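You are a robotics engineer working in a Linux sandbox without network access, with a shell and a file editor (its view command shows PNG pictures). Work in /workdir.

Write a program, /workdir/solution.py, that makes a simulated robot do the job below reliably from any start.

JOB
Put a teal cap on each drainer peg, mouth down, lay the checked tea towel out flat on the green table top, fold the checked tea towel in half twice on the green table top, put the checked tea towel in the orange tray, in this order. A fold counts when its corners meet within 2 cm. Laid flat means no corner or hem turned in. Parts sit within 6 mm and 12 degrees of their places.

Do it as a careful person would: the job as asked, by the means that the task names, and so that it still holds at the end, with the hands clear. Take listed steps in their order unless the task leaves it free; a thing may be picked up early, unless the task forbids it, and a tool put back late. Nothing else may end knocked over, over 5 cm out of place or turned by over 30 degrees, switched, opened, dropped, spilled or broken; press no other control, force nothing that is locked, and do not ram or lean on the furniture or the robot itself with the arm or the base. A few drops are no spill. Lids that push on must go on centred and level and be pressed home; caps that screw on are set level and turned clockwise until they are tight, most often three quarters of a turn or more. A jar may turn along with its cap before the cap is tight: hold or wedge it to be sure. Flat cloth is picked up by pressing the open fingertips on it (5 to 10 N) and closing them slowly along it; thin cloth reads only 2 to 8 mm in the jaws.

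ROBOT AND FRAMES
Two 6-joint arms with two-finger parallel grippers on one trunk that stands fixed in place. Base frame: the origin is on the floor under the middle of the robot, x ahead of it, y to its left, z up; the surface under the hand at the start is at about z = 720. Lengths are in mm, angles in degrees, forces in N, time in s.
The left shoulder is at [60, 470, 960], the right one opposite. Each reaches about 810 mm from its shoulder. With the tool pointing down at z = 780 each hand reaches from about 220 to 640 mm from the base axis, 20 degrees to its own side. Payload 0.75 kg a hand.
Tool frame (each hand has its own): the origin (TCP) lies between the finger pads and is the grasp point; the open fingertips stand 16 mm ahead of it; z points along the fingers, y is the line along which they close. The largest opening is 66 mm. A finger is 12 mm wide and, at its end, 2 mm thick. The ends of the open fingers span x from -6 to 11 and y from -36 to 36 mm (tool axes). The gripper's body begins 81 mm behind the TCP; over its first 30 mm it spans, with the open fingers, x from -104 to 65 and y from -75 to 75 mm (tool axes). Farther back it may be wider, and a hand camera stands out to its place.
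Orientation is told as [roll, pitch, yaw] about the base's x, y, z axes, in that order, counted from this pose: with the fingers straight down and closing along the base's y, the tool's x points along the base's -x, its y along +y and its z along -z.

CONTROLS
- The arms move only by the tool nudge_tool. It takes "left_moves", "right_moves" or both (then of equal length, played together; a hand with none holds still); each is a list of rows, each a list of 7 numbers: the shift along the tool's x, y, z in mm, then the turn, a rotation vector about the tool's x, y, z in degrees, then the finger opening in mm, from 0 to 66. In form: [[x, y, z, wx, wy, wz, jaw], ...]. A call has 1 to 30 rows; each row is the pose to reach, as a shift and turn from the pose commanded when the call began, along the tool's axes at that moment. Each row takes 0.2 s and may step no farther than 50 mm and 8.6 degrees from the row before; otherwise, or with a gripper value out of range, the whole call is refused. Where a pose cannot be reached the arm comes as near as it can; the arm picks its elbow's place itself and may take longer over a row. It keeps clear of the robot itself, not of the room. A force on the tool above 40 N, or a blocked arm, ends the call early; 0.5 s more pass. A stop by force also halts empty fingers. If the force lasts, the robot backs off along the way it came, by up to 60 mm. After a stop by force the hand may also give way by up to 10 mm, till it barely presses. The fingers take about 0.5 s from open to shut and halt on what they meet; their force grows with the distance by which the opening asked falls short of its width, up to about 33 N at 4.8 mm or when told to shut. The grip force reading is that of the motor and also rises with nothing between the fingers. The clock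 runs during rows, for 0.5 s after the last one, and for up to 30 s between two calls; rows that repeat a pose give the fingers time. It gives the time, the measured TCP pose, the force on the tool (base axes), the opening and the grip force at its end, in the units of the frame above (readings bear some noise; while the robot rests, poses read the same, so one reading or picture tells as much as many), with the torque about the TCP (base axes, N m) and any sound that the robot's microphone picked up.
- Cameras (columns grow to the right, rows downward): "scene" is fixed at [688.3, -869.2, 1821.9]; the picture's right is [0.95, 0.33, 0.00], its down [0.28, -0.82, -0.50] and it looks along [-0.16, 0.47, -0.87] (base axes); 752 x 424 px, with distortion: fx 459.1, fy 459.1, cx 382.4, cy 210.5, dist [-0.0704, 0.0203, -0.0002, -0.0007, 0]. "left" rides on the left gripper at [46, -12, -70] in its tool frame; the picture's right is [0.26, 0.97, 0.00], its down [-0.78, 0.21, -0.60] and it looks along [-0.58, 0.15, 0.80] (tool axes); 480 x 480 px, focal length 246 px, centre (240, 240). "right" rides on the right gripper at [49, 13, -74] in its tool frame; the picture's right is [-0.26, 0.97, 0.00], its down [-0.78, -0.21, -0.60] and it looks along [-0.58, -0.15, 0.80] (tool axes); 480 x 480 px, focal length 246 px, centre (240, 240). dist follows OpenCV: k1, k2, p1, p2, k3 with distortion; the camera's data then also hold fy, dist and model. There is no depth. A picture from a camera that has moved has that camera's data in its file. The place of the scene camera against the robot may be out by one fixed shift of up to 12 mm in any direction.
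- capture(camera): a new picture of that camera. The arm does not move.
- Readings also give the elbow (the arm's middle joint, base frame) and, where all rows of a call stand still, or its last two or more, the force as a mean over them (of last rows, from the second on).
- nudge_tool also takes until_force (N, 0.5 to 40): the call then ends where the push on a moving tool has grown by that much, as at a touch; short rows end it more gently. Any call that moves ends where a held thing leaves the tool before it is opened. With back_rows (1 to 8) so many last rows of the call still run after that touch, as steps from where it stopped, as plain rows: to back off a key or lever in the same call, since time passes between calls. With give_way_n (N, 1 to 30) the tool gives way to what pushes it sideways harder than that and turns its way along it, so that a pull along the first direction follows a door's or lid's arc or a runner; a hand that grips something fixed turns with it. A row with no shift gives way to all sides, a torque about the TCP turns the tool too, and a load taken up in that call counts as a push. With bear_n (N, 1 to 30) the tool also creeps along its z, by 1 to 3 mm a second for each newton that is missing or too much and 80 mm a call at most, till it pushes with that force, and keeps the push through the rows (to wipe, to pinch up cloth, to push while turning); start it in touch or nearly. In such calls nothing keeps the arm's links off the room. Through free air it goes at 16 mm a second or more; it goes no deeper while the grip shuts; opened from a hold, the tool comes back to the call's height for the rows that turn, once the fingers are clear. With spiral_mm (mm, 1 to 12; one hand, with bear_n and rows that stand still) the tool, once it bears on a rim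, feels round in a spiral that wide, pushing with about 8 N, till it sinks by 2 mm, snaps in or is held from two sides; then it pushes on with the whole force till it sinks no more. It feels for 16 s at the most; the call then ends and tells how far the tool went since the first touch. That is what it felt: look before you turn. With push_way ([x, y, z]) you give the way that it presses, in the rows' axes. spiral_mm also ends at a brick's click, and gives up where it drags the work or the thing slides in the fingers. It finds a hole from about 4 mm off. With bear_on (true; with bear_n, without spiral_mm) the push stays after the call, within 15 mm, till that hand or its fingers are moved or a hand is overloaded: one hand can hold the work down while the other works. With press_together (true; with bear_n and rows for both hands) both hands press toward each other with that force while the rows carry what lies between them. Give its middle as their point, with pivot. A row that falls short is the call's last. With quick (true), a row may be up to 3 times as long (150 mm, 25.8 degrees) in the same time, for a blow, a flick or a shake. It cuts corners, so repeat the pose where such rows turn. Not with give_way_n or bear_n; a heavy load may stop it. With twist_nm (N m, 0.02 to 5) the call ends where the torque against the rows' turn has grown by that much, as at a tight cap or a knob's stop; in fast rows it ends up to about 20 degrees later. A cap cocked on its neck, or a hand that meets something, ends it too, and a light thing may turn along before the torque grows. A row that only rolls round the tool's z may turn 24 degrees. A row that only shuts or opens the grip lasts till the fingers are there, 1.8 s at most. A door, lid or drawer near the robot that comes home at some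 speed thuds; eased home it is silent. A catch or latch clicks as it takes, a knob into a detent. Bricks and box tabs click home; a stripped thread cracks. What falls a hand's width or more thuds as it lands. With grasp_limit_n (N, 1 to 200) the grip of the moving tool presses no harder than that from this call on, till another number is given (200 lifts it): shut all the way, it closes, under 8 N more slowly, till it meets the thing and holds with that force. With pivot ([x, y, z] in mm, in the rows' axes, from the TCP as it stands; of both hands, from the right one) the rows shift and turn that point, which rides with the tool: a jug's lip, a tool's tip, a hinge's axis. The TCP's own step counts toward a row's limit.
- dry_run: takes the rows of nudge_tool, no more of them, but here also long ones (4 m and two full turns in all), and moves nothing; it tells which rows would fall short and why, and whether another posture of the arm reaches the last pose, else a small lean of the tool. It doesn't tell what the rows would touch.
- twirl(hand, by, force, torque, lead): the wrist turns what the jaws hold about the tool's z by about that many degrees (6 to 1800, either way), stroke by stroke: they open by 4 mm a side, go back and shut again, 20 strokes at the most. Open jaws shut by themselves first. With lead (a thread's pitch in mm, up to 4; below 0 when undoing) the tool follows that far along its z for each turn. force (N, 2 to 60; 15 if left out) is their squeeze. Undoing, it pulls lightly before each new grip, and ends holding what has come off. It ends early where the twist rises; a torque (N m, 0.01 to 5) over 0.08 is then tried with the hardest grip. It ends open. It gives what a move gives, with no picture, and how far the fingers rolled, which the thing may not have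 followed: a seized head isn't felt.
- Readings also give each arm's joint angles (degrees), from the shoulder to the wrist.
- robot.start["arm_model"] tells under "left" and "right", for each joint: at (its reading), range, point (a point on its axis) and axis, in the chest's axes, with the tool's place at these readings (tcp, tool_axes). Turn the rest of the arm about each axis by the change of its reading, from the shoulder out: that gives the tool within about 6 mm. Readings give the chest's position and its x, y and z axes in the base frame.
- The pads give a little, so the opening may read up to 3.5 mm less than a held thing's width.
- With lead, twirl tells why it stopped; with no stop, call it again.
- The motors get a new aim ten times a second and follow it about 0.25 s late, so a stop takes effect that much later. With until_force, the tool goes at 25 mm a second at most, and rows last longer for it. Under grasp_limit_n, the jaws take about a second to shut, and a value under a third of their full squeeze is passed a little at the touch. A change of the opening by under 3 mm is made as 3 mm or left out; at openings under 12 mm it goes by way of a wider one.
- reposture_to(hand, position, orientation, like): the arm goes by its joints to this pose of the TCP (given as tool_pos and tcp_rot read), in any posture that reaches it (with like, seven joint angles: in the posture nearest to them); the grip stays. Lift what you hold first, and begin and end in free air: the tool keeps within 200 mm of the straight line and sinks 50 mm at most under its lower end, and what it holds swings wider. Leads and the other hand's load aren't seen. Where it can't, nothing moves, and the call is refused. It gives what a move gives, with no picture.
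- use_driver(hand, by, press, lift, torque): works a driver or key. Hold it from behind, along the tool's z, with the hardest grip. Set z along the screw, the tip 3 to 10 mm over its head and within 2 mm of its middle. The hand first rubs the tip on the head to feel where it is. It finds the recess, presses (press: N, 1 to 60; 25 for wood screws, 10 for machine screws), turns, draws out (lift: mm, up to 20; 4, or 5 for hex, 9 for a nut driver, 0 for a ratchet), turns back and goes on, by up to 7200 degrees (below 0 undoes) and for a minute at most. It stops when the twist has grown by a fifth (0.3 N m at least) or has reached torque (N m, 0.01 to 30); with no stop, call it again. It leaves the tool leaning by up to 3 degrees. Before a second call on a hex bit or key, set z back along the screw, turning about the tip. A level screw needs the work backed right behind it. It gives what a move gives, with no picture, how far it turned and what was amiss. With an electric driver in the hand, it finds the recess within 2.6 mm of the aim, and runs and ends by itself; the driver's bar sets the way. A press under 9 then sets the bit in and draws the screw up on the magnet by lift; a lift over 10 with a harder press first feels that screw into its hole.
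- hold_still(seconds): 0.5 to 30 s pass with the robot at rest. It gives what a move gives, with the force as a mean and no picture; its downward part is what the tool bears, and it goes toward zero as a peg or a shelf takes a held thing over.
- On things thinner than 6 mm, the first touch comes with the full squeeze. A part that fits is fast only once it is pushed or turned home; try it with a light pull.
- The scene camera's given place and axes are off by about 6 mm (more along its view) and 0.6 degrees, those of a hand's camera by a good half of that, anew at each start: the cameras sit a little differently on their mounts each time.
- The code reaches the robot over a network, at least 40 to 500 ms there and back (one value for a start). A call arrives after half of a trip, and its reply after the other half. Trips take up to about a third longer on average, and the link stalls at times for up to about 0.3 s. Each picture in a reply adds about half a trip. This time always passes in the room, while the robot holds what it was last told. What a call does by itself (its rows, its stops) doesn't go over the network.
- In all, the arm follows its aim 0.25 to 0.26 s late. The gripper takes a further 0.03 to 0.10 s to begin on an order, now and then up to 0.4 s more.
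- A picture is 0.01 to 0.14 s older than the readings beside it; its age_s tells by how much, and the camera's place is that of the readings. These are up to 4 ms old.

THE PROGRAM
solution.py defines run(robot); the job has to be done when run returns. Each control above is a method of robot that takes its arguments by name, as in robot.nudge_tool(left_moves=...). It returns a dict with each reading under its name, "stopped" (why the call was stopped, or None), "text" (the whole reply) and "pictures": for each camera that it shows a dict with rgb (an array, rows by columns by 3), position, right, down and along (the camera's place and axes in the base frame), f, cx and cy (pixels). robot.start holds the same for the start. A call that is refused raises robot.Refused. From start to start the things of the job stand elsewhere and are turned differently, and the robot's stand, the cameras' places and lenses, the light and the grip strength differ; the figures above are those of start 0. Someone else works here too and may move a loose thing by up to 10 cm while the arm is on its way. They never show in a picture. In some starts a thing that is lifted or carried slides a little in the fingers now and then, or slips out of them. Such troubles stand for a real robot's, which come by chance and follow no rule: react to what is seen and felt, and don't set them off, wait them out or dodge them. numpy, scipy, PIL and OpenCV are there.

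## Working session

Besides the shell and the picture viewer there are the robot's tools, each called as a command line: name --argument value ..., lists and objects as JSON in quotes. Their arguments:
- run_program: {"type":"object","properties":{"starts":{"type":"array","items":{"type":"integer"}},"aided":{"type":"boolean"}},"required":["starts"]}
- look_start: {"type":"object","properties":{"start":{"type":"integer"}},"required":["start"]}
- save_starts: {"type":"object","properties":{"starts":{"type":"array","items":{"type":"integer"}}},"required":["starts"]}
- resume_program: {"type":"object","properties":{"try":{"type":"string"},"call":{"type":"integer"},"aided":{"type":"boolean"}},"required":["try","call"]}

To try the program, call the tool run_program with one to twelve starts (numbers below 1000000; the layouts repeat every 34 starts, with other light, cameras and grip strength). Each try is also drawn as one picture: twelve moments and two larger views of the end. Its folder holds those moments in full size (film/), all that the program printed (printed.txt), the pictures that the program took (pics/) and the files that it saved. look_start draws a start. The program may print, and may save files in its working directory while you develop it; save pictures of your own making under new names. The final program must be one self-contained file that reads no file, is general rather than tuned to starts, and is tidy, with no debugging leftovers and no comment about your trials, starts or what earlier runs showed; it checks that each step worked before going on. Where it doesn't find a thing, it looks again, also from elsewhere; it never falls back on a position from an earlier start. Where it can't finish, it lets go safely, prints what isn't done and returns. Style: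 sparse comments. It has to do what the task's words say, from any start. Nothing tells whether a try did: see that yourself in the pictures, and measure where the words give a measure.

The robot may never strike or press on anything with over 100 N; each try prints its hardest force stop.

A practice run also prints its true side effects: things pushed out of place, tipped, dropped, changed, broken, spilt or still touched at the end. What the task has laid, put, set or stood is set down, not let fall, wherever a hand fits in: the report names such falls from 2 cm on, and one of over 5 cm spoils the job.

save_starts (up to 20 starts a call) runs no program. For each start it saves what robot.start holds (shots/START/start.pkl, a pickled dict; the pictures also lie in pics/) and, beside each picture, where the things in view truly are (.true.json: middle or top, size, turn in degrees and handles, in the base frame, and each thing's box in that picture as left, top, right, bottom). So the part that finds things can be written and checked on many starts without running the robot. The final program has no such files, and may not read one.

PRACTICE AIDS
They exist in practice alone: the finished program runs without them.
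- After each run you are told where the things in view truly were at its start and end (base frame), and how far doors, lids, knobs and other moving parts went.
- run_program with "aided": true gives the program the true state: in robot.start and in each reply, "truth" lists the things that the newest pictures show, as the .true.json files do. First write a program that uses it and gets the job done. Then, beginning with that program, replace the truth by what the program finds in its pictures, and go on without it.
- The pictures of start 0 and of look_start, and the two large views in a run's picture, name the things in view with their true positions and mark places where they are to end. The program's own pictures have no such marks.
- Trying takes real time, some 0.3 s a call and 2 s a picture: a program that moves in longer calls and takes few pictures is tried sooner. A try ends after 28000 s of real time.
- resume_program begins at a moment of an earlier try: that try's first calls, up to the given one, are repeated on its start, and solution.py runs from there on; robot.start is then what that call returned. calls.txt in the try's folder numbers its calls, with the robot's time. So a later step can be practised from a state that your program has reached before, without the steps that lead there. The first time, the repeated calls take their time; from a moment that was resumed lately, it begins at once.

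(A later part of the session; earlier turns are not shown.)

run_program --starts '[34,35,36,37,38,39,40,41,42,43,44,45]' --aided true

```text
start 34: the program ran to its end; ended at 214 s after 130 calls; force stops 0; side effects: none; picture: runs/043_start34/film.png
truly, at the start (base frame, mm): teal bottle cap middle [335.0, -518.0, 734.0], turned -90.0 degrees; teal bottle cap middle [325.0, -459.0, 734.0], turned -40.0 degrees; teal bottle cap middle [335.0, -400.0, 734.0], turned 10.0 degrees; teal bottle cap middle [325.0, -341.0, 734.0], turned 60.0 degrees; teal bottle cap middle [335.0, -282.0, 734.0], turned 110.0 degrees; checked tea towel middle [448.0, 188.0, 720.0], its own corners [[234.0, -5.0, 716.0], [691.0, 62.0, 722.0], [657.0, 376.0, 721.0], [230.0, 308.0, 678.0]], 100% lying open; green table top top [548.0, -200.0, 720.0], turned -90.0 degrees; orange tray top [613.0, -400.0, 724.0], turned 0.0 degrees; draining board middle [378.0, -400.0, 724.0], turned 0.0 degrees; cap drainer middle [420.0, -400.0, 746.0], turned 0.0 degrees; folded yellow t-shirt middle [471.0, -688.0, 751.0], turned -89.0 degrees; folded yellow t-shirt middle [469.0, -685.0, 730.0], turned -91.0 degrees; orange tray middle [613.0, -400.0, 735.0], turned 0.0 degrees
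truly, at the end (base frame, mm): teal bottle cap middle [335.0, -518.0, 734.0], turned -90.0 degrees; teal bottle cap middle [325.0, -459.0, 734.0], turned -40.0 degrees; teal bottle cap middle [335.0, -400.0, 734.0], turned 10.0 degrees; teal bottle cap middle [325.0, -341.0, 734.0], turned 60.0 degrees; teal bottle cap middle [335.0, -282.0, 734.0], turned 110.0 degrees; checked tea towel middle [412.0, 65.0, 725.0], its own corners [[543.0, 106.0, 721.0], [529.0, 108.0, 724.0], [544.0, 99.0, 722.0], [530.0, 110.0, 721.0]], 27% lying open; green table top top [548.0, -200.0, 720.0], turned -90.0 degrees; orange tray top [613.0, -400.0, 724.0], turned 0.0 degrees; draining board middle [378.0, -400.0, 724.0], turned 0.0 degrees; cap drainer middle [420.0, -400.0, 746.0], turned 0.0 degrees; orange tray middle [613.0, -400.0, 735.0], turned 0.0 degrees; folded yellow t-shirt middle [471.0, -688.0, 751.0], turned -89.0 degrees; folded yellow t-shirt middle [469.0, -685.0, 730.0], turned -91.0 degrees

start 35: the program ran to its end; ended at 277 s after 160 calls; force stops 0; side effects: none; picture: runs/043_start35/film.png
truly, at the start (base frame, mm): teal bottle cap middle [285.0, -468.0, 734.0], turned -90.0 degrees; teal bottle cap middle [275.0, -409.0, 734.0], turned -40.0 degrees; teal bottle cap middle [285.0, -350.0, 734.0], turned 10.0 degrees; teal bottle cap middle [275.0, -291.0, 734.0], turned 60.0 degrees; teal bottle cap middle [285.0, -232.0, 734.0], turned 110.0 degrees; checked tea towel middle [418.0, 239.0, 720.0], its own corners [[165.0, 168.0, 673.0], [573.0, 13.0, 722.0], [690.0, 307.0, 721.0], [254.0, 462.0, 721.0]], 100% lying open; green table top top [498.0, -150.0, 720.0], turned -90.0 degrees; orange tray top [563.0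, -350.0, 724.0], turned 0.0 degrees; cap drainer middle [370.0, -350.0, 746.0], turned 0.0 degrees; draining board middle [328.0, -350.0, 724.0], turned 0.0 degrees; orange tray middle [563.0, -350.0, 735.0], turned 0.0 degrees; folded yellow t-shirt middle [421.0, -638.0, 751.0], turned -89.0 degrees; folded yellow t-shirt middle [419.0, -635.0, 730.0], turned -91.0 degrees
truly, at the end (base frame, mm): teal bottle cap middle [285.0, -468.0, 734.0], turned -90.0 degrees; teal bottle cap middle [275.0, -409.0, 734.0], turned -40.0 degrees; teal bottle cap middle [285.0, -350.0, 734.0], turned 10.0 degrees; teal bottle cap middle [275.0, -291.0, 734.0], turned 60.0 degrees; teal bottle cap middle [285.0, -232.0, 734.0], turned 110.0 degrees; checked tea towel middle [407.0, 86.0, 726.0], its own corners [[537.0, 119.0, 721.0], [526.0, 123.0, 724.0], [542.0, 116.0, 721.0], [524.0, 123.0, 721.0]], 27% lying open; green table top top [498.0, -150.0, 720.0], turned -90.0 degrees; orange tray top [563.0, -350.0, 724.0], turned 0.0 degrees; cap drainer middle [370.0, -350.0, 746.0], turned 0.0 degrees; draining board middle [328.0, -350.0, 724.0], turned 0.0 degrees; folded yellow t-shirt middle [421.0, -638.0, 751.0], turned -89.0 degrees; folded yellow t-shirt middle [419.0, -635.0, 730.0], turned -91.0 degrees; orange tray middle [563.0, -350.0, 735.0], turned 0.0 degrees; door lever middle [139.0, 772.0, 1021.0], turned to -0.0 degrees (shut 0.0, open 40.0)
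truly, parts that move: door lever turns from 0 (shut) to 40 (open) degrees: -0 at the start, -0 to -0 on the way, -0 at the end

start 36: the program ran to its end; ended at 238 s after 148 calls; force stops 0; side effects: none; picture: runs/043_start36/film.png
truly, at the start (base frame, mm): teal bottle cap middle [285.0, -468.0, 734.0], turned -90.0 degrees; teal bottle cap middle [275.0, -409.0, 734.0], turned -40.0 degrees; teal bottle cap middle [285.0, -350.0, 734.0], turned 10.0 degrees; teal bottle cap middle [275.0, -291.0, 734.0], turned 60.0 degrees; teal bottle cap middle [285.0, -232.0, 734.0], turned 110.0 degrees; checked tea towel middle [403.0, 267.0, 720.0], its own corners [[173.0, 186.0, 658.0], [566.0, 47.0, 722.0], [672.0, 346.0, 721.0], [231.0, 474.0, 698.0]], 100% lying open; green table top top [498.0, -150.0, 720.0], turned -90.0 degrees; orange tray top [563.0, -350.0, 724.0], turned 0.0 degrees; cap drainer middle [370.0, -350.0, 746.0], turned 0.0 degrees; draining board middle [328.0, -350.0, 724.0], turned 0.0 degrees; orange tray middle [563.0, -350.0, 735.0], turned 0.0 degrees; folded yellow t-shirt middle [421.0, -638.0, 751.0], turned -89.0 degrees; folded yellow t-shirt middle [419.0, -635.0, 730.0], turned -91.0 degrees
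truly, at the end (base frame, mm): teal bottle cap middle [285.0, -468.0, 734.0], turned -90.0 degrees; teal bottle cap middle [275.0, -409.0, 734.0], turned -40.0 degrees; teal bottle cap middle [285.0, -350.0, 734.0], turned 10.0 degrees; teal bottle cap middle [275.0, -291.0, 734.0], turned 60.0 degrees; teal bottle cap middle [285.0, -232.0, 734.0], turned 110.0 degrees; checked tea towel middle [421.0, 77.0, 725.0], its own corners [[552.0, 109.0, 721.0], [544.0, 116.0, 723.0], [557.0, 110.0, 725.0], [539.0, 115.0, 721.0]], 27% lying open; green table top top [498.0, -150.0, 720.0], turned -90.0 degrees; orange tray top [563.0, -350.0, 724.0], turned 0.0 degrees; cap drainer middle [370.0, -350.0, 746.0], turned 0.0 degrees; draining board middle [328.0, -350.0, 724.0], turned 0.0 degrees; folded yellow t-shirt middle [421.0, -638.0, 751.0], turned -89.0 degrees; folded yellow t-shirt middle [419.0, -635.0, 730.0], turned -91.0 degrees; orange tray middle [563.0, -350.0, 735.0], turned 0.0 degrees

start 37: the program ran to its end; ended at 226 s after 135 calls; force stops 0; side effects: none; picture: runs/043_start37/film.png
truly, at the start (base frame, mm): teal bottle cap middle [285.0, -468.0, 734.0], turned -90.0 degrees; teal bottle cap middle [275.0, -409.0, 734.0], turned -40.0 degrees; teal bottle cap middle [285.0, -350.0, 734.0], turned 10.0 degrees; teal bottle cap middle [275.0, -291.0, 734.0], turned 60.0 degrees; teal bottle cap middle [285.0, -232.0, 734.0], turned 110.0 degrees; checked tea towel middle [449.0, 200.0, 721.0], its own corners [[204.0, 46.0, 721.0], [667.0, 34.0, 722.0], [687.0, 350.0, 721.0], [224.0, 362.0, 721.0]], 100% lying open; green table top top [498.0, -150.0, 720.0], turned -90.0 degrees; orange tray top [563.0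, -350.0, 724.0], turned 0.0 degrees; cap drainer middle [370.0, -350.0, 746.0], turned 0.0 degrees; draining board middle [328.0, -350.0, 724.0], turned 0.0 degrees; folded yellow t-shirt middle [421.0, -638.0, 751.0], turned -89.0 degrees; folded yellow t-shirt middle [419.0, -635.0, 730.0], turned -91.0 degrees; orange tray middle [563.0, -350.0, 735.0], turned 0.0 degrees
truly, at the end (base frame, mm): teal bottle cap middle [285.0, -468.0, 734.0], turned -90.0 degrees; teal bottle cap middle [275.0, -409.0, 734.0], turned -40.0 degrees; teal bottle cap middle [285.0, -350.0, 734.0], turned 10.0 degrees; teal bottle cap middle [275.0, -291.0, 734.0], turned 60.0 degrees; teal bottle cap middle [285.0, -232.0, 734.0], turned 110.0 degrees; checked tea towel middle [423.0, 76.0, 725.0], its own corners [[553.0, 111.0, 721.0], [546.0, 113.0, 723.0], [558.0, 108.0, 724.0], [543.0, 116.0, 721.0]], 27% lying open; green table top top [498.0, -150.0, 720.0], turned -90.0 degrees; orange tray top [563.0, -350.0, 724.0], turned 0.0 degrees; cap drainer middle [370.0, -350.0, 746.0], turned 0.0 degrees; draining board middle [328.0, -350.0, 724.0], turned 0.0 degrees; folded yellow t-shirt middle [421.0, -638.0, 751.0], turned -89.0 degrees; folded yellow t-shirt middle [419.0, -635.0, 730.0], turned -91.0 degrees; orange tray middle [563.0, -350.0, 735.0], turned 0.0 degrees; door lever middle [139.0, 772.0, 1021.0], turned to -0.0 degrees (shut 0.0, open 40.0)
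truly, parts that move: door lever turns from 0 (shut) to 40 (open) degrees: -0 at the start, -0 to -0 on the way, -0 at the end

start 38: the program ran to its end; ended at 253 s after 158 calls; force stops 0; side effects: none; picture: runs/043_start38/film.png
truly, at the start (base frame, mm): teal bottle cap middle [285.0, -468.0, 734.0], turned -90.0 degrees; teal bottle cap middle [275.0, -409.0, 734.0], turned -40.0 degrees; teal bottle cap middle [285.0, -350.0, 734.0], turned 10.0 degrees; teal bottle cap middle [275.0, -291.0, 734.0], turned 60.0 degrees; teal bottle cap middle [285.0, -232.0, 734.0], turned 110.0 degrees; checked tea towel middle [380.0, 229.0, 718.0], its own corners [[182.0, 112.0, 643.0], [569.0, 32.0, 722.0], [635.0, 342.0, 721.0], [182.0, 421.0, 712.0]], 97% lying open; green table top top [498.0, -150.0, 720.0], turned -90.0 degrees; orange tray top [563.0, -350.0, 724.0], turned 0.0 degrees; cap drainer middle [370.0, -350.0, 746.0], turned 0.0 degrees; draining board middle [328.0, -350.0, 724.0], turned 0.0 degrees; orange tray middle [563.0, -350.0, 735.0], turned 0.0 degrees; folded yellow t-shirt middle [421.0, -638.0, 751.0], turned -89.0 degrees; folded yellow t-shirt middle [419.0, -635.0, 730.0], turned -91.0 degrees
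truly, at the end (base frame, mm): teal bottle cap middle [285.0, -468.0, 734.0], turned -90.0 degrees; teal bottle cap middle [275.0, -409.0, 734.0], turned -40.0 degrees; teal bottle cap middle [285.0, -350.0, 734.0], turned 10.0 degrees; teal bottle cap middle [275.0, -291.0, 734.0], turned 60.0 degrees; teal bottle cap middle [285.0, -232.0, 734.0], turned 110.0 degrees; checked tea towel middle [414.0, 87.0, 725.0], its own corners [[544.0, 123.0, 721.0], [539.0, 126.0, 723.0], [549.0, 124.0, 723.0], [532.0, 126.0, 721.0]], 27% lying open; green table top top [498.0, -150.0, 720.0], turned -90.0 degrees; orange tray top [563.0, -350.0, 724.0], turned 0.0 degrees; cap drainer middle [370.0, -350.0, 746.0], turned 0.0 degrees; draining board middle [328.0, -350.0, 724.0], turned 0.0 degrees; folded yellow t-shirt middle [421.0, -638.0, 751.0], turned -89.0 degrees; folded yellow t-shirt middle [419.0, -635.0, 730.0], turned -91.0 degrees; orange tray middle [563.0, -350.0, 735.0], turned 0.0 degrees

start 39: the program ran to its end; ended at 270 s after 137 calls; force stops 0; side effects: none; picture: runs/043_start39/film.png
truly, at the start (base frame, mm): teal bottle cap middle [335.0, -518.0, 734.0], turned -90.0 degrees; teal bottle cap middle [325.0, -459.0, 734.0], turned -40.0 degrees; teal bottle cap middle [335.0, -400.0, 734.0], turned 10.0 degrees; teal bottle cap middle [325.0, -341.0, 734.0], turned 60.0 degrees; teal bottle cap middle [335.0, -282.0, 734.0], turned 110.0 degrees; checked tea towel middle [502.0, 169.0, 721.0], its own corners [[249.0, 29.0, 721.0], [710.0, -9.0, 722.0], [748.0, 305.0, 721.0], [286.0, 343.0, 721.0]], 100% lying open; green table top top [548.0, -200.0, 720.0], turned -90.0 degrees; orange tray top [613.0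, -400.0, 724.0], turned 0.0 degrees; cap drainer middle [420.0, -400.0, 746.0], turned 0.0 degrees; draining board middle [378.0, -400.0, 724.0], turned 0.0 degrees; folded yellow t-shirt middle [471.0, -688.0, 751.0], turned -89.0 degrees
truly, at the end (base frame, mm): teal bottle cap middle [335.0, -518.0, 734.0], turned -90.0 degrees; teal bottle cap middle [325.0, -459.0, 734.0], turned -40.0 degrees; teal bottle cap middle [335.0, -400.0, 734.0], turned 10.0 degrees; teal bottle cap middle [325.0, -341.0, 734.0], turned 60.0 degrees; teal bottle cap middle [335.0, -282.0, 734.0], turned 110.0 degrees; checked tea towel middle [427.0, 83.0, 725.0], its own corners [[560.0, 114.0, 721.0], [552.0, 119.0, 724.0], [564.0, 109.0, 721.0], [547.0, 116.0, 721.0]], 27% lying open; green table top top [548.0, -200.0, 720.0], turned -90.0 degrees; orange tray top [613.0, -400.0, 724.0], turned 0.0 degrees; draining board middle [378.0, -400.0, 724.0], turned 0.0 degrees; cap drainer middle [420.0, -400.0, 746.0], turned 0.0 degrees; orange tray middle [613.0, -400.0, 735.0], turned 0.0 degrees; folded yellow t-shirt middle [471.0, -688.0, 751.0], turned -89.0 degrees; folded yellow t-shirt middle [469.0, -685.0, 730.0], turned -91.0 degrees

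start 40: the program ran to its end; ended at 219 s after 132 calls; force stops 0; side effects: none; picture: runs/043_start40/film.png
truly, at the start (base frame, mm): teal bottle cap middle [335.0, -518.0, 734.0], turned -90.0 degrees; teal bottle cap middle [325.0, -459.0, 734.0], turned -40.0 degrees; teal bottle cap middle [335.0, -400.0, 734.0], turned 10.0 degrees; teal bottle cap middle [325.0, -341.0, 734.0], turned 60.0 degrees; teal bottle cap middle [335.0, -282.0, 734.0], turned 110.0 degrees; checked tea towel middle [449.0, 215.0, 719.0], its own corners [[224.0, 144.0, 651.0], [604.0, -11.0, 722.0], [721.0, 284.0, 721.0], [285.0, 425.0, 694.0]], 100% lying open; green table top top [548.0, -200.0, 720.0], turned -90.0 degrees; orange tray top [613.0, -400.0, 724.0], turned 0.0 degrees; cap drainer middle [420.0, -400.0, 746.0], turned 0.0 degrees; draining board middle [378.0, -400.0, 724.0], turned 0.0 degrees; folded yellow t-shirt middle [471.0, -688.0, 751.0], turned -89.0 degrees; folded yellow t-shirt middle [469.0, -685.0, 730.0], turned -91.0 degrees; orange tray middle [613.0, -400.0, 735.0], turned 0.0 degrees
truly, at the end (base frame, mm): teal bottle cap middle [335.0, -518.0, 734.0], turned -90.0 degrees; teal bottle cap middle [325.0, -459.0, 734.0], turned -40.0 degrees; teal bottle cap middle [335.0, -400.0, 734.0], turned 10.0 degrees; teal bottle cap middle [325.0, -341.0, 734.0], turned 60.0 degrees; teal bottle cap middle [335.0, -282.0, 734.0], turned 110.0 degrees; checked tea towel middle [417.0, 68.0, 725.0], its own corners [[549.0, 102.0, 721.0], [537.0, 107.0, 724.0], [552.0, 98.0, 723.0], [538.0, 107.0, 721.0]], 27% lying open; green table top top [548.0, -200.0, 720.0], turned -90.0 degrees; orange tray top [613.0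, -400.0, 724.0], turned 0.0 degrees; draining board middle [378.0, -400.0, 724.0], turned 0.0 degrees; cap drainer middle [420.0, -400.0, 746.0], turned 0.0 degrees; orange tray middle [613.0, -400.0, 735.0], turned 0.0 degrees; folded yellow t-shirt middle [471.0, -688.0, 751.0], turned -89.0 degrees; folded yellow t-shirt middle [469.0, -685.0, 730.0], turned -91.0 degrees

start 41: the program ran to its end; ended at 246 s after 157 calls; force stops 0; side effects: none; picture: runs/043_start41/film.png
truly, at the start (base frame, mm): teal bottle cap middle [285.0, -468.0, 734.0], turned -90.0 degrees; teal bottle cap middle [275.0, -409.0, 734.0], turned -40.0 degrees; teal bottle cap middle [285.0, -350.0, 734.0], turned 10.0 degrees; teal bottle cap middle [275.0, -291.0, 734.0], turned 60.0 degrees; teal bottle cap middle [285.0, -232.0, 734.0], turned 110.0 degrees; checked tea towel middle [381.0, 223.0, 718.0], its own corners [[182.0, 94.0, 650.0], [579.0, 36.0, 722.0], [630.0, 348.0, 721.0], [179.0, 406.0, 704.0]], 98% lying open; green table top top [498.0, -150.0, 720.0], turned -90.0 degrees; orange tray top [563.0, -350.0, 724.0], turned 0.0 degrees; cap drainer middle [370.0, -350.0, 746.0], turned 0.0 degrees; draining board middle [328.0, -350.0, 724.0], turned 0.0 degrees; orange tray middle [563.0, -350.0, 735.0], turned 0.0 degrees; folded yellow t-shirt middle [421.0, -638.0, 751.0], turned -89.0 degrees; folded yellow t-shirt middle [419.0, -635.0, 730.0], turned -91.0 degrees
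truly, at the end (base frame, mm): teal bottle cap middle [285.0, -468.0, 734.0], turned -90.0 degrees; teal bottle cap middle [275.0, -409.0, 734.0], turned -40.0 degrees; teal bottle cap middle [285.0, -350.0, 734.0], turned 10.0 degrees; teal bottle cap middle [275.0, -291.0, 734.0], turned 60.0 degrees; teal bottle cap middle [285.0, -232.0, 734.0], turned 110.0 degrees; checked tea towel middle [420.0, 88.0, 726.0], its own corners [[550.0, 119.0, 721.0], [539.0, 126.0, 723.0], [553.0, 119.0, 722.0], [539.0, 125.0, 721.0]], 27% lying open; green table top top [498.0, -150.0, 720.0], turned -90.0 degrees; orange tray top [563.0, -350.0, 724.0], turned 0.0 degrees; cap drainer middle [370.0, -350.0, 746.0], turned 0.0 degrees; draining board middle [328.0, -350.0, 724.0], turned 0.0 degrees; folded yellow t-shirt middle [421.0, -638.0, 751.0], turned -89.0 degrees; folded yellow t-shirt middle [419.0, -635.0, 730.0], turned -91.0 degrees; orange tray middle [563.0, -350.0, 735.0], turned 0.0 degrees; door lever middle [139.0, 772.0, 1021.0], turned to -0.0 degrees (shut 0.0, open 40.0)
truly, parts that move: door lever turns from 0 (shut) to 40 (open) degrees: -0 at the start, -0 to -0 on the way, -0 at the end

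start 42: the program ran to its end; ended at 235 s after 140 calls; force stops 0; side effects: none; picture: runs/043_start42/film.png
truly, at the start (base frame, mm): teal bottle cap middle [285.0, -468.0, 734.0], turned -90.0 degrees; teal bottle cap middle [275.0, -409.0, 734.0], turned -40.0 degrees; teal bottle cap middle [285.0, -350.0, 734.0], turned 10.0 degrees; teal bottle cap middle [275.0, -291.0, 734.0], turned 60.0 degrees; teal bottle cap middle [285.0, -232.0, 734.0], turned 110.0 degrees; checked tea towel middle [459.0, 216.0, 721.0], its own corners [[205.0, 77.0, 721.0], [666.0, 37.0, 722.0], [705.0, 351.0, 721.0], [244.0, 391.0, 721.0]], 100% lying open; green table top top [498.0, -150.0, 720.0], turned -90.0 degrees; orange tray top [563.0, -350.0, 724.0], turned 0.0 degrees; cap drainer middle [370.0, -350.0, 746.0], turned 0.0 degrees; draining board middle [328.0, -350.0, 724.0], turned 0.0 degrees; folded yellow t-shirt middle [421.0, -638.0, 751.0], turned -89.0 degrees; folded yellow t-shirt middle [419.0, -635.0, 730.0], turned -91.0 degrees; orange tray middle [563.0, -350.0, 735.0], turned 0.0 degrees
truly, at the end (base frame, mm): teal bottle cap middle [285.0, -468.0, 734.0], turned -90.0 degrees; teal bottle cap middle [275.0, -409.0, 734.0], turned -40.0 degrees; teal bottle cap middle [285.0, -350.0, 734.0], turned 10.0 degrees; teal bottle cap middle [275.0, -291.0, 734.0], turned 60.0 degrees; teal bottle cap middle [285.0, -232.0, 734.0], turned 110.0 degrees; checked tea towel middle [423.0, 81.0, 726.0], its own corners [[549.0, 112.0, 721.0], [543.0, 119.0, 723.0], [559.0, 108.0, 721.0], [537.0, 116.0, 721.0]], 27% lying open; green table top top [498.0, -150.0, 720.0], turned -90.0 degrees; orange tray top [563.0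, -350.0, 724.0], turned 0.0 degrees; cap drainer middle [370.0, -350.0, 746.0], turned 0.0 degrees; draining board middle [328.0, -350.0, 724.0], turned 0.0 degrees; folded yellow t-shirt middle [421.0, -638.0, 751.0], turned -89.0 degrees; folded yellow t-shirt middle [419.0, -635.0, 730.0], turned -91.0 degrees; orange tray middle [563.0, -350.0, 735.0], turned 0.0 degrees

start 43: the program ran to its end; ended at 232 s after 139 calls; force stops 0; side effects: none; picture: runs/043_start43/film.png
truly, at the start (base frame, mm): teal bottle cap middle [285.0, -468.0, 734.0], turned -90.0 degrees; teal bottle cap middle [275.0, -409.0, 734.0], turned -40.0 degrees; teal bottle cap middle [285.0, -350.0, 734.0], turned 10.0 degrees; teal bottle cap middle [275.0, -291.0, 734.0], turned 60.0 degrees; teal bottle cap middle [285.0, -232.0, 734.0], turned 110.0 degrees; checked tea towel middle [445.0, 199.0, 721.0], its own corners [[191.0, 60.0, 721.0], [652.0, 20.0, 722.0], [691.0, 334.0, 721.0], [230.0, 374.0, 721.0]], 100% lying open; green table top top [498.0, -150.0, 720.0], turned -90.0 degrees; orange tray top [563.0, -350.0, 724.0], turned 0.0 degrees; cap drainer middle [370.0, -350.0, 746.0], turned 0.0 degrees; draining board middle [328.0, -350.0, 724.0], turned 0.0 degrees; orange tray middle [563.0, -350.0, 735.0], turned 0.0 degrees; folded yellow t-shirt middle [421.0, -638.0, 751.0], turned -89.0 degrees; folded yellow t-shirt middle [419.0, -635.0, 730.0], turned -91.0 degrees
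truly, at the end (base frame, mm): teal bottle cap middle [285.0, -468.0, 734.0], turned -90.0 degrees; teal bottle cap middle [275.0, -409.0, 734.0], turned -40.0 degrees; teal bottle cap middle [285.0, -350.0, 734.0], turned 10.0 degrees; teal bottle cap middle [275.0, -291.0, 734.0], turned 60.0 degrees; teal bottle cap middle [285.0, -232.0, 734.0], turned 110.0 degrees; checked tea towel middle [424.0, 84.0, 725.0], its own corners [[553.0, 118.0, 721.0], [547.0, 125.0, 723.0], [559.0, 120.0, 722.0], [541.0, 123.0, 721.0]], 28% lying open; green table top top [498.0, -150.0, 720.0], turned -90.0 degrees; orange tray top [563.0, -350.0, 724.0], turned 0.0 degrees; cap drainer middle [370.0, -350.0, 746.0], turned 0.0 degrees; draining board middle [328.0, -350.0, 724.0], turned 0.0 degrees; folded yellow t-shirt middle [421.0, -638.0, 751.0], turned -89.0 degrees; folded yellow t-shirt middle [419.0, -635.0, 730.0], turned -91.0 degrees; orange tray middle [563.0, -350.0, 735.0], turned 0.0 degrees

start 44: the program ran to its end; ended at 230 s after 134 calls; force stops 0; side effects: none; picture: runs/043_start44/film.png
truly, at the start (base frame, mm): teal bottle cap middle [335.0, -518.0, 734.0], turned -90.0 degrees; teal bottle cap middle [325.0, -459.0, 734.0], turned -40.0 degrees; teal bottle cap middle [335.0, -400.0, 734.0], turned 10.0 degrees; teal bottle cap middle [325.0, -341.0, 734.0], turned 60.0 degrees; teal bottle cap middle [335.0, -282.0, 734.0], turned 110.0 degrees; checked tea towel middle [441.0, 204.0, 719.0], its own corners [[227.0, 19.0, 700.0], [678.0, 69.0, 722.0], [656.0, 384.0, 721.0], [233.0, 333.0, 673.0]], 100% lying open; green table top top [548.0, -200.0, 720.0], turned -90.0 degrees; orange tray top [613.0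, -400.0, 724.0], turned 0.0 degrees; draining board middle [378.0, -400.0, 724.0], turned 0.0 degrees; cap drainer middle [420.0, -400.0, 746.0], turned 0.0 degrees
truly, at the end (base frame, mm): teal bottle cap middle [335.0, -518.0, 734.0], turned -90.0 degrees; teal bottle cap middle [325.0, -459.0, 734.0], turned -40.0 degrees; teal bottle cap middle [335.0, -400.0, 734.0], turned 10.0 degrees; teal bottle cap middle [325.0, -341.0, 734.0], turned 60.0 degrees; teal bottle cap middle [335.0, -282.0, 734.0], turned 110.0 degrees; checked tea towel middle [420.0, 82.0, 725.0], its own corners [[550.0, 115.0, 721.0], [544.0, 126.0, 723.0], [554.0, 120.0, 724.0], [538.0, 118.0, 721.0]], 28% lying open; green table top top [548.0, -200.0, 720.0], turned -90.0 degrees; orange tray top [613.0, -400.0, 724.0], turned 0.0 degrees; draining board middle [378.0, -400.0, 724.0], turned 0.0 degrees; cap drainer middle [420.0, -400.0, 746.0], turned 0.0 degrees; orange tray middle [613.0, -400.0, 735.0], turned 0.0 degrees; folded yellow t-shirt middle [471.0, -688.0, 751.0], turned -89.0 degrees; folded yellow t-shirt middle [469.0, -685.0, 730.0], turned -91.0 degrees

start 45: the program ran to its end; ended at 219 s after 130 calls; force stops 0; side effects: none; picture: runs/043_start45/film.png
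truly, at the start (base frame, mm): teal bottle cap middle [335.0, -518.0, 734.0], turned -90.0 degrees; teal bottle cap middle [325.0, -459.0, 734.0], turned -40.0 degrees; teal bottle cap middle [335.0, -400.0, 734.0], turned 10.0 degrees; teal bottle cap middle [325.0, -341.0, 734.0], turned 60.0 degrees; teal bottle cap middle [335.0, -282.0, 734.0], turned 110.0 degrees; checked tea towel middle [497.0, 168.0, 721.0], its own corners [[245.0, 26.0, 721.0], [706.0, -8.0, 722.0], [741.0, 306.0, 721.0], [280.0, 340.0, 721.0]], 100% lying open; green table top top [548.0, -200.0, 720.0], turned -90.0 degrees; orange tray top [613.0, -400.0, 724.0], turned 0.0 degrees; cap drainer middle [420.0, -400.0, 746.0], turned 0.0 degrees; draining board middle [378.0, -400.0, 724.0], turned 0.0 degrees; orange tray middle [613.0, -400.0, 735.0], turned 0.0 degrees
truly, at the end (base frame, mm): teal bottle cap middle [335.0, -518.0, 734.0], turned -90.0 degrees; teal bottle cap middle [325.0, -459.0, 734.0], turned -40.0 degrees; teal bottle cap middle [335.0, -400.0, 734.0], turned 10.0 degrees; teal bottle cap middle [325.0, -341.0, 734.0], turned 60.0 degrees; teal bottle cap middle [335.0, -282.0, 734.0], turned 110.0 degrees; checked tea towel middle [415.0, 72.0, 725.0], its own corners [[546.0, 113.0, 721.0], [536.0, 117.0, 724.0], [549.0, 108.0, 723.0], [533.0, 115.0, 721.0]], 27% lying open; green table top top [548.0, -200.0, 720.0], turned -90.0 degrees; orange tray top [613.0, -400.0, 724.0], turned 0.0 degrees; draining board middle [378.0, -400.0, 724.0], turned 0.0 degrees; cap drainer middle [420.0, -400.0, 746.0], turned 0.0 degrees; orange tray middle [613.0, -400.0, 735.0], turned 0.0 degrees; folded yellow t-shirt middle [471.0, -688.0, 751.0], turned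 -89.0 degrees; folded yellow t-shirt middle [469.0, -685.0, 730.0], turned -91.0 degrees; door lever middle [189.0, 722.0, 1021.0], turned to -0.0 degrees (shut 0.0, open 40.0)
truly, parts that move: door lever turns from 0 (shut) to 40 (open) degrees: -0 at the start, -0 to -0 on the way, -0 at the end
```

```bash
cd /workdir && wc -l dev/*.py && cat b.sh build.sh show2.sh
```

```text
    33 dev/base0.py
    15 dev/br.py
    49 dev/calib2.py
    63 dev/calib_study.py
    23 dev/capdbg.py
   245 dev/caps.py
    14 dev/chg.py
   291 dev/cloth.py
   270 dev/cloth_v1.py
    17 dev/clothdbg.py
    27 dev/col.py
   720 dev/core.py
    12 dev/creep.py
     5 dev/crop.py
    82 dev/dbg.py
    49 dev/dbg2.py
    33 dev/e1.py
    38 dev/e10.py
    38 dev/e11.py
    47 dev/e12.py
    46 dev/e13.py
    25 dev/e14.py
    25 dev/e15.py
    16 dev/e2.py
    29 dev/e3.py
    26 dev/e4.py
    52 dev/e5.py
    58 dev/e6.py
    59 dev/e7.py
    35 dev/e8.py
    83 dev/e9.py
    30 dev/fake.py
    61 dev/fake2.py
    51 dev/fem.py
    17 dev/fing.py
    55 dev/fing2.py
    21 dev/flap.py
    14 dev/flap2.py
    29 dev/flap3.py
    14 dev/flap4.py
   190 dev/fold.py
   180 dev/fold_v1.py
    30 dev/fric.py
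    17 dev/fric2.py
    12 dev/hems.py
    15 dev/hunt.py
    30 dev/hunt2.py
    15 dev/ik.py
    21 dev/ik2.py
   155 dev/lab2.py
    19 dev/land.py
    13 dev/layouts.py
    31 dev/ld.py
    17 dev/lookouts.py
    20 dev/main.py
    13 dev/mont.py
     9 dev/moved.py
    16 dev/nearc.py
    26 dev/pegdbg.py
    19 dev/pics.py
    22 dev/prev.py
    13 dev/prof.py
    13 dev/putdbg.py
     9 dev/rel.py
    27 dev/snap1.py
     9 dev/strip.py
    19 dev/sw.py
    18 dev/sw2.py
    11 dev/tr.py
    29 dev/traces.py
   214 dev/x10.py
    42 dev/x11.py
    71 dev/x2.py
   108 dev/x3.py
   119 dev/x4.py
   137 dev/x5.py
   176 dev/x6.py
   188 dev/x7.py
   206 dev/x8.py
   208 dev/x9.py
  5304 total
#!/bin/bash
cd /workdir; ./build.sh core.py caps.py cloth.py fold.py main.py dbg.py dbg2.py "$@" && python3 -m pyflakes solution.py 2>/dev/null | grep -v "redefinition\|imported but" | head
#!/bin/bash
cd /workdir/dev; cat "$@" > ../solution.py; python3 -m py_compile ../solution.py; date
#!/bin/bash
# show2.sh RUN pattern : one line a start with the matching log lines
cd /workdir; for d in $(ls -d runs/$1_start* | sort -V); do echo -n "${d##*start}: "; grep -h -- "$2" $d/log.txt | sed "s/\.0\b//g; s/, /,/g; s/  */ /g; s/'//g; s/open [0-9.]* //" | cut -c1-${3:-170} | tr '\n' '|'; echo; done
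```

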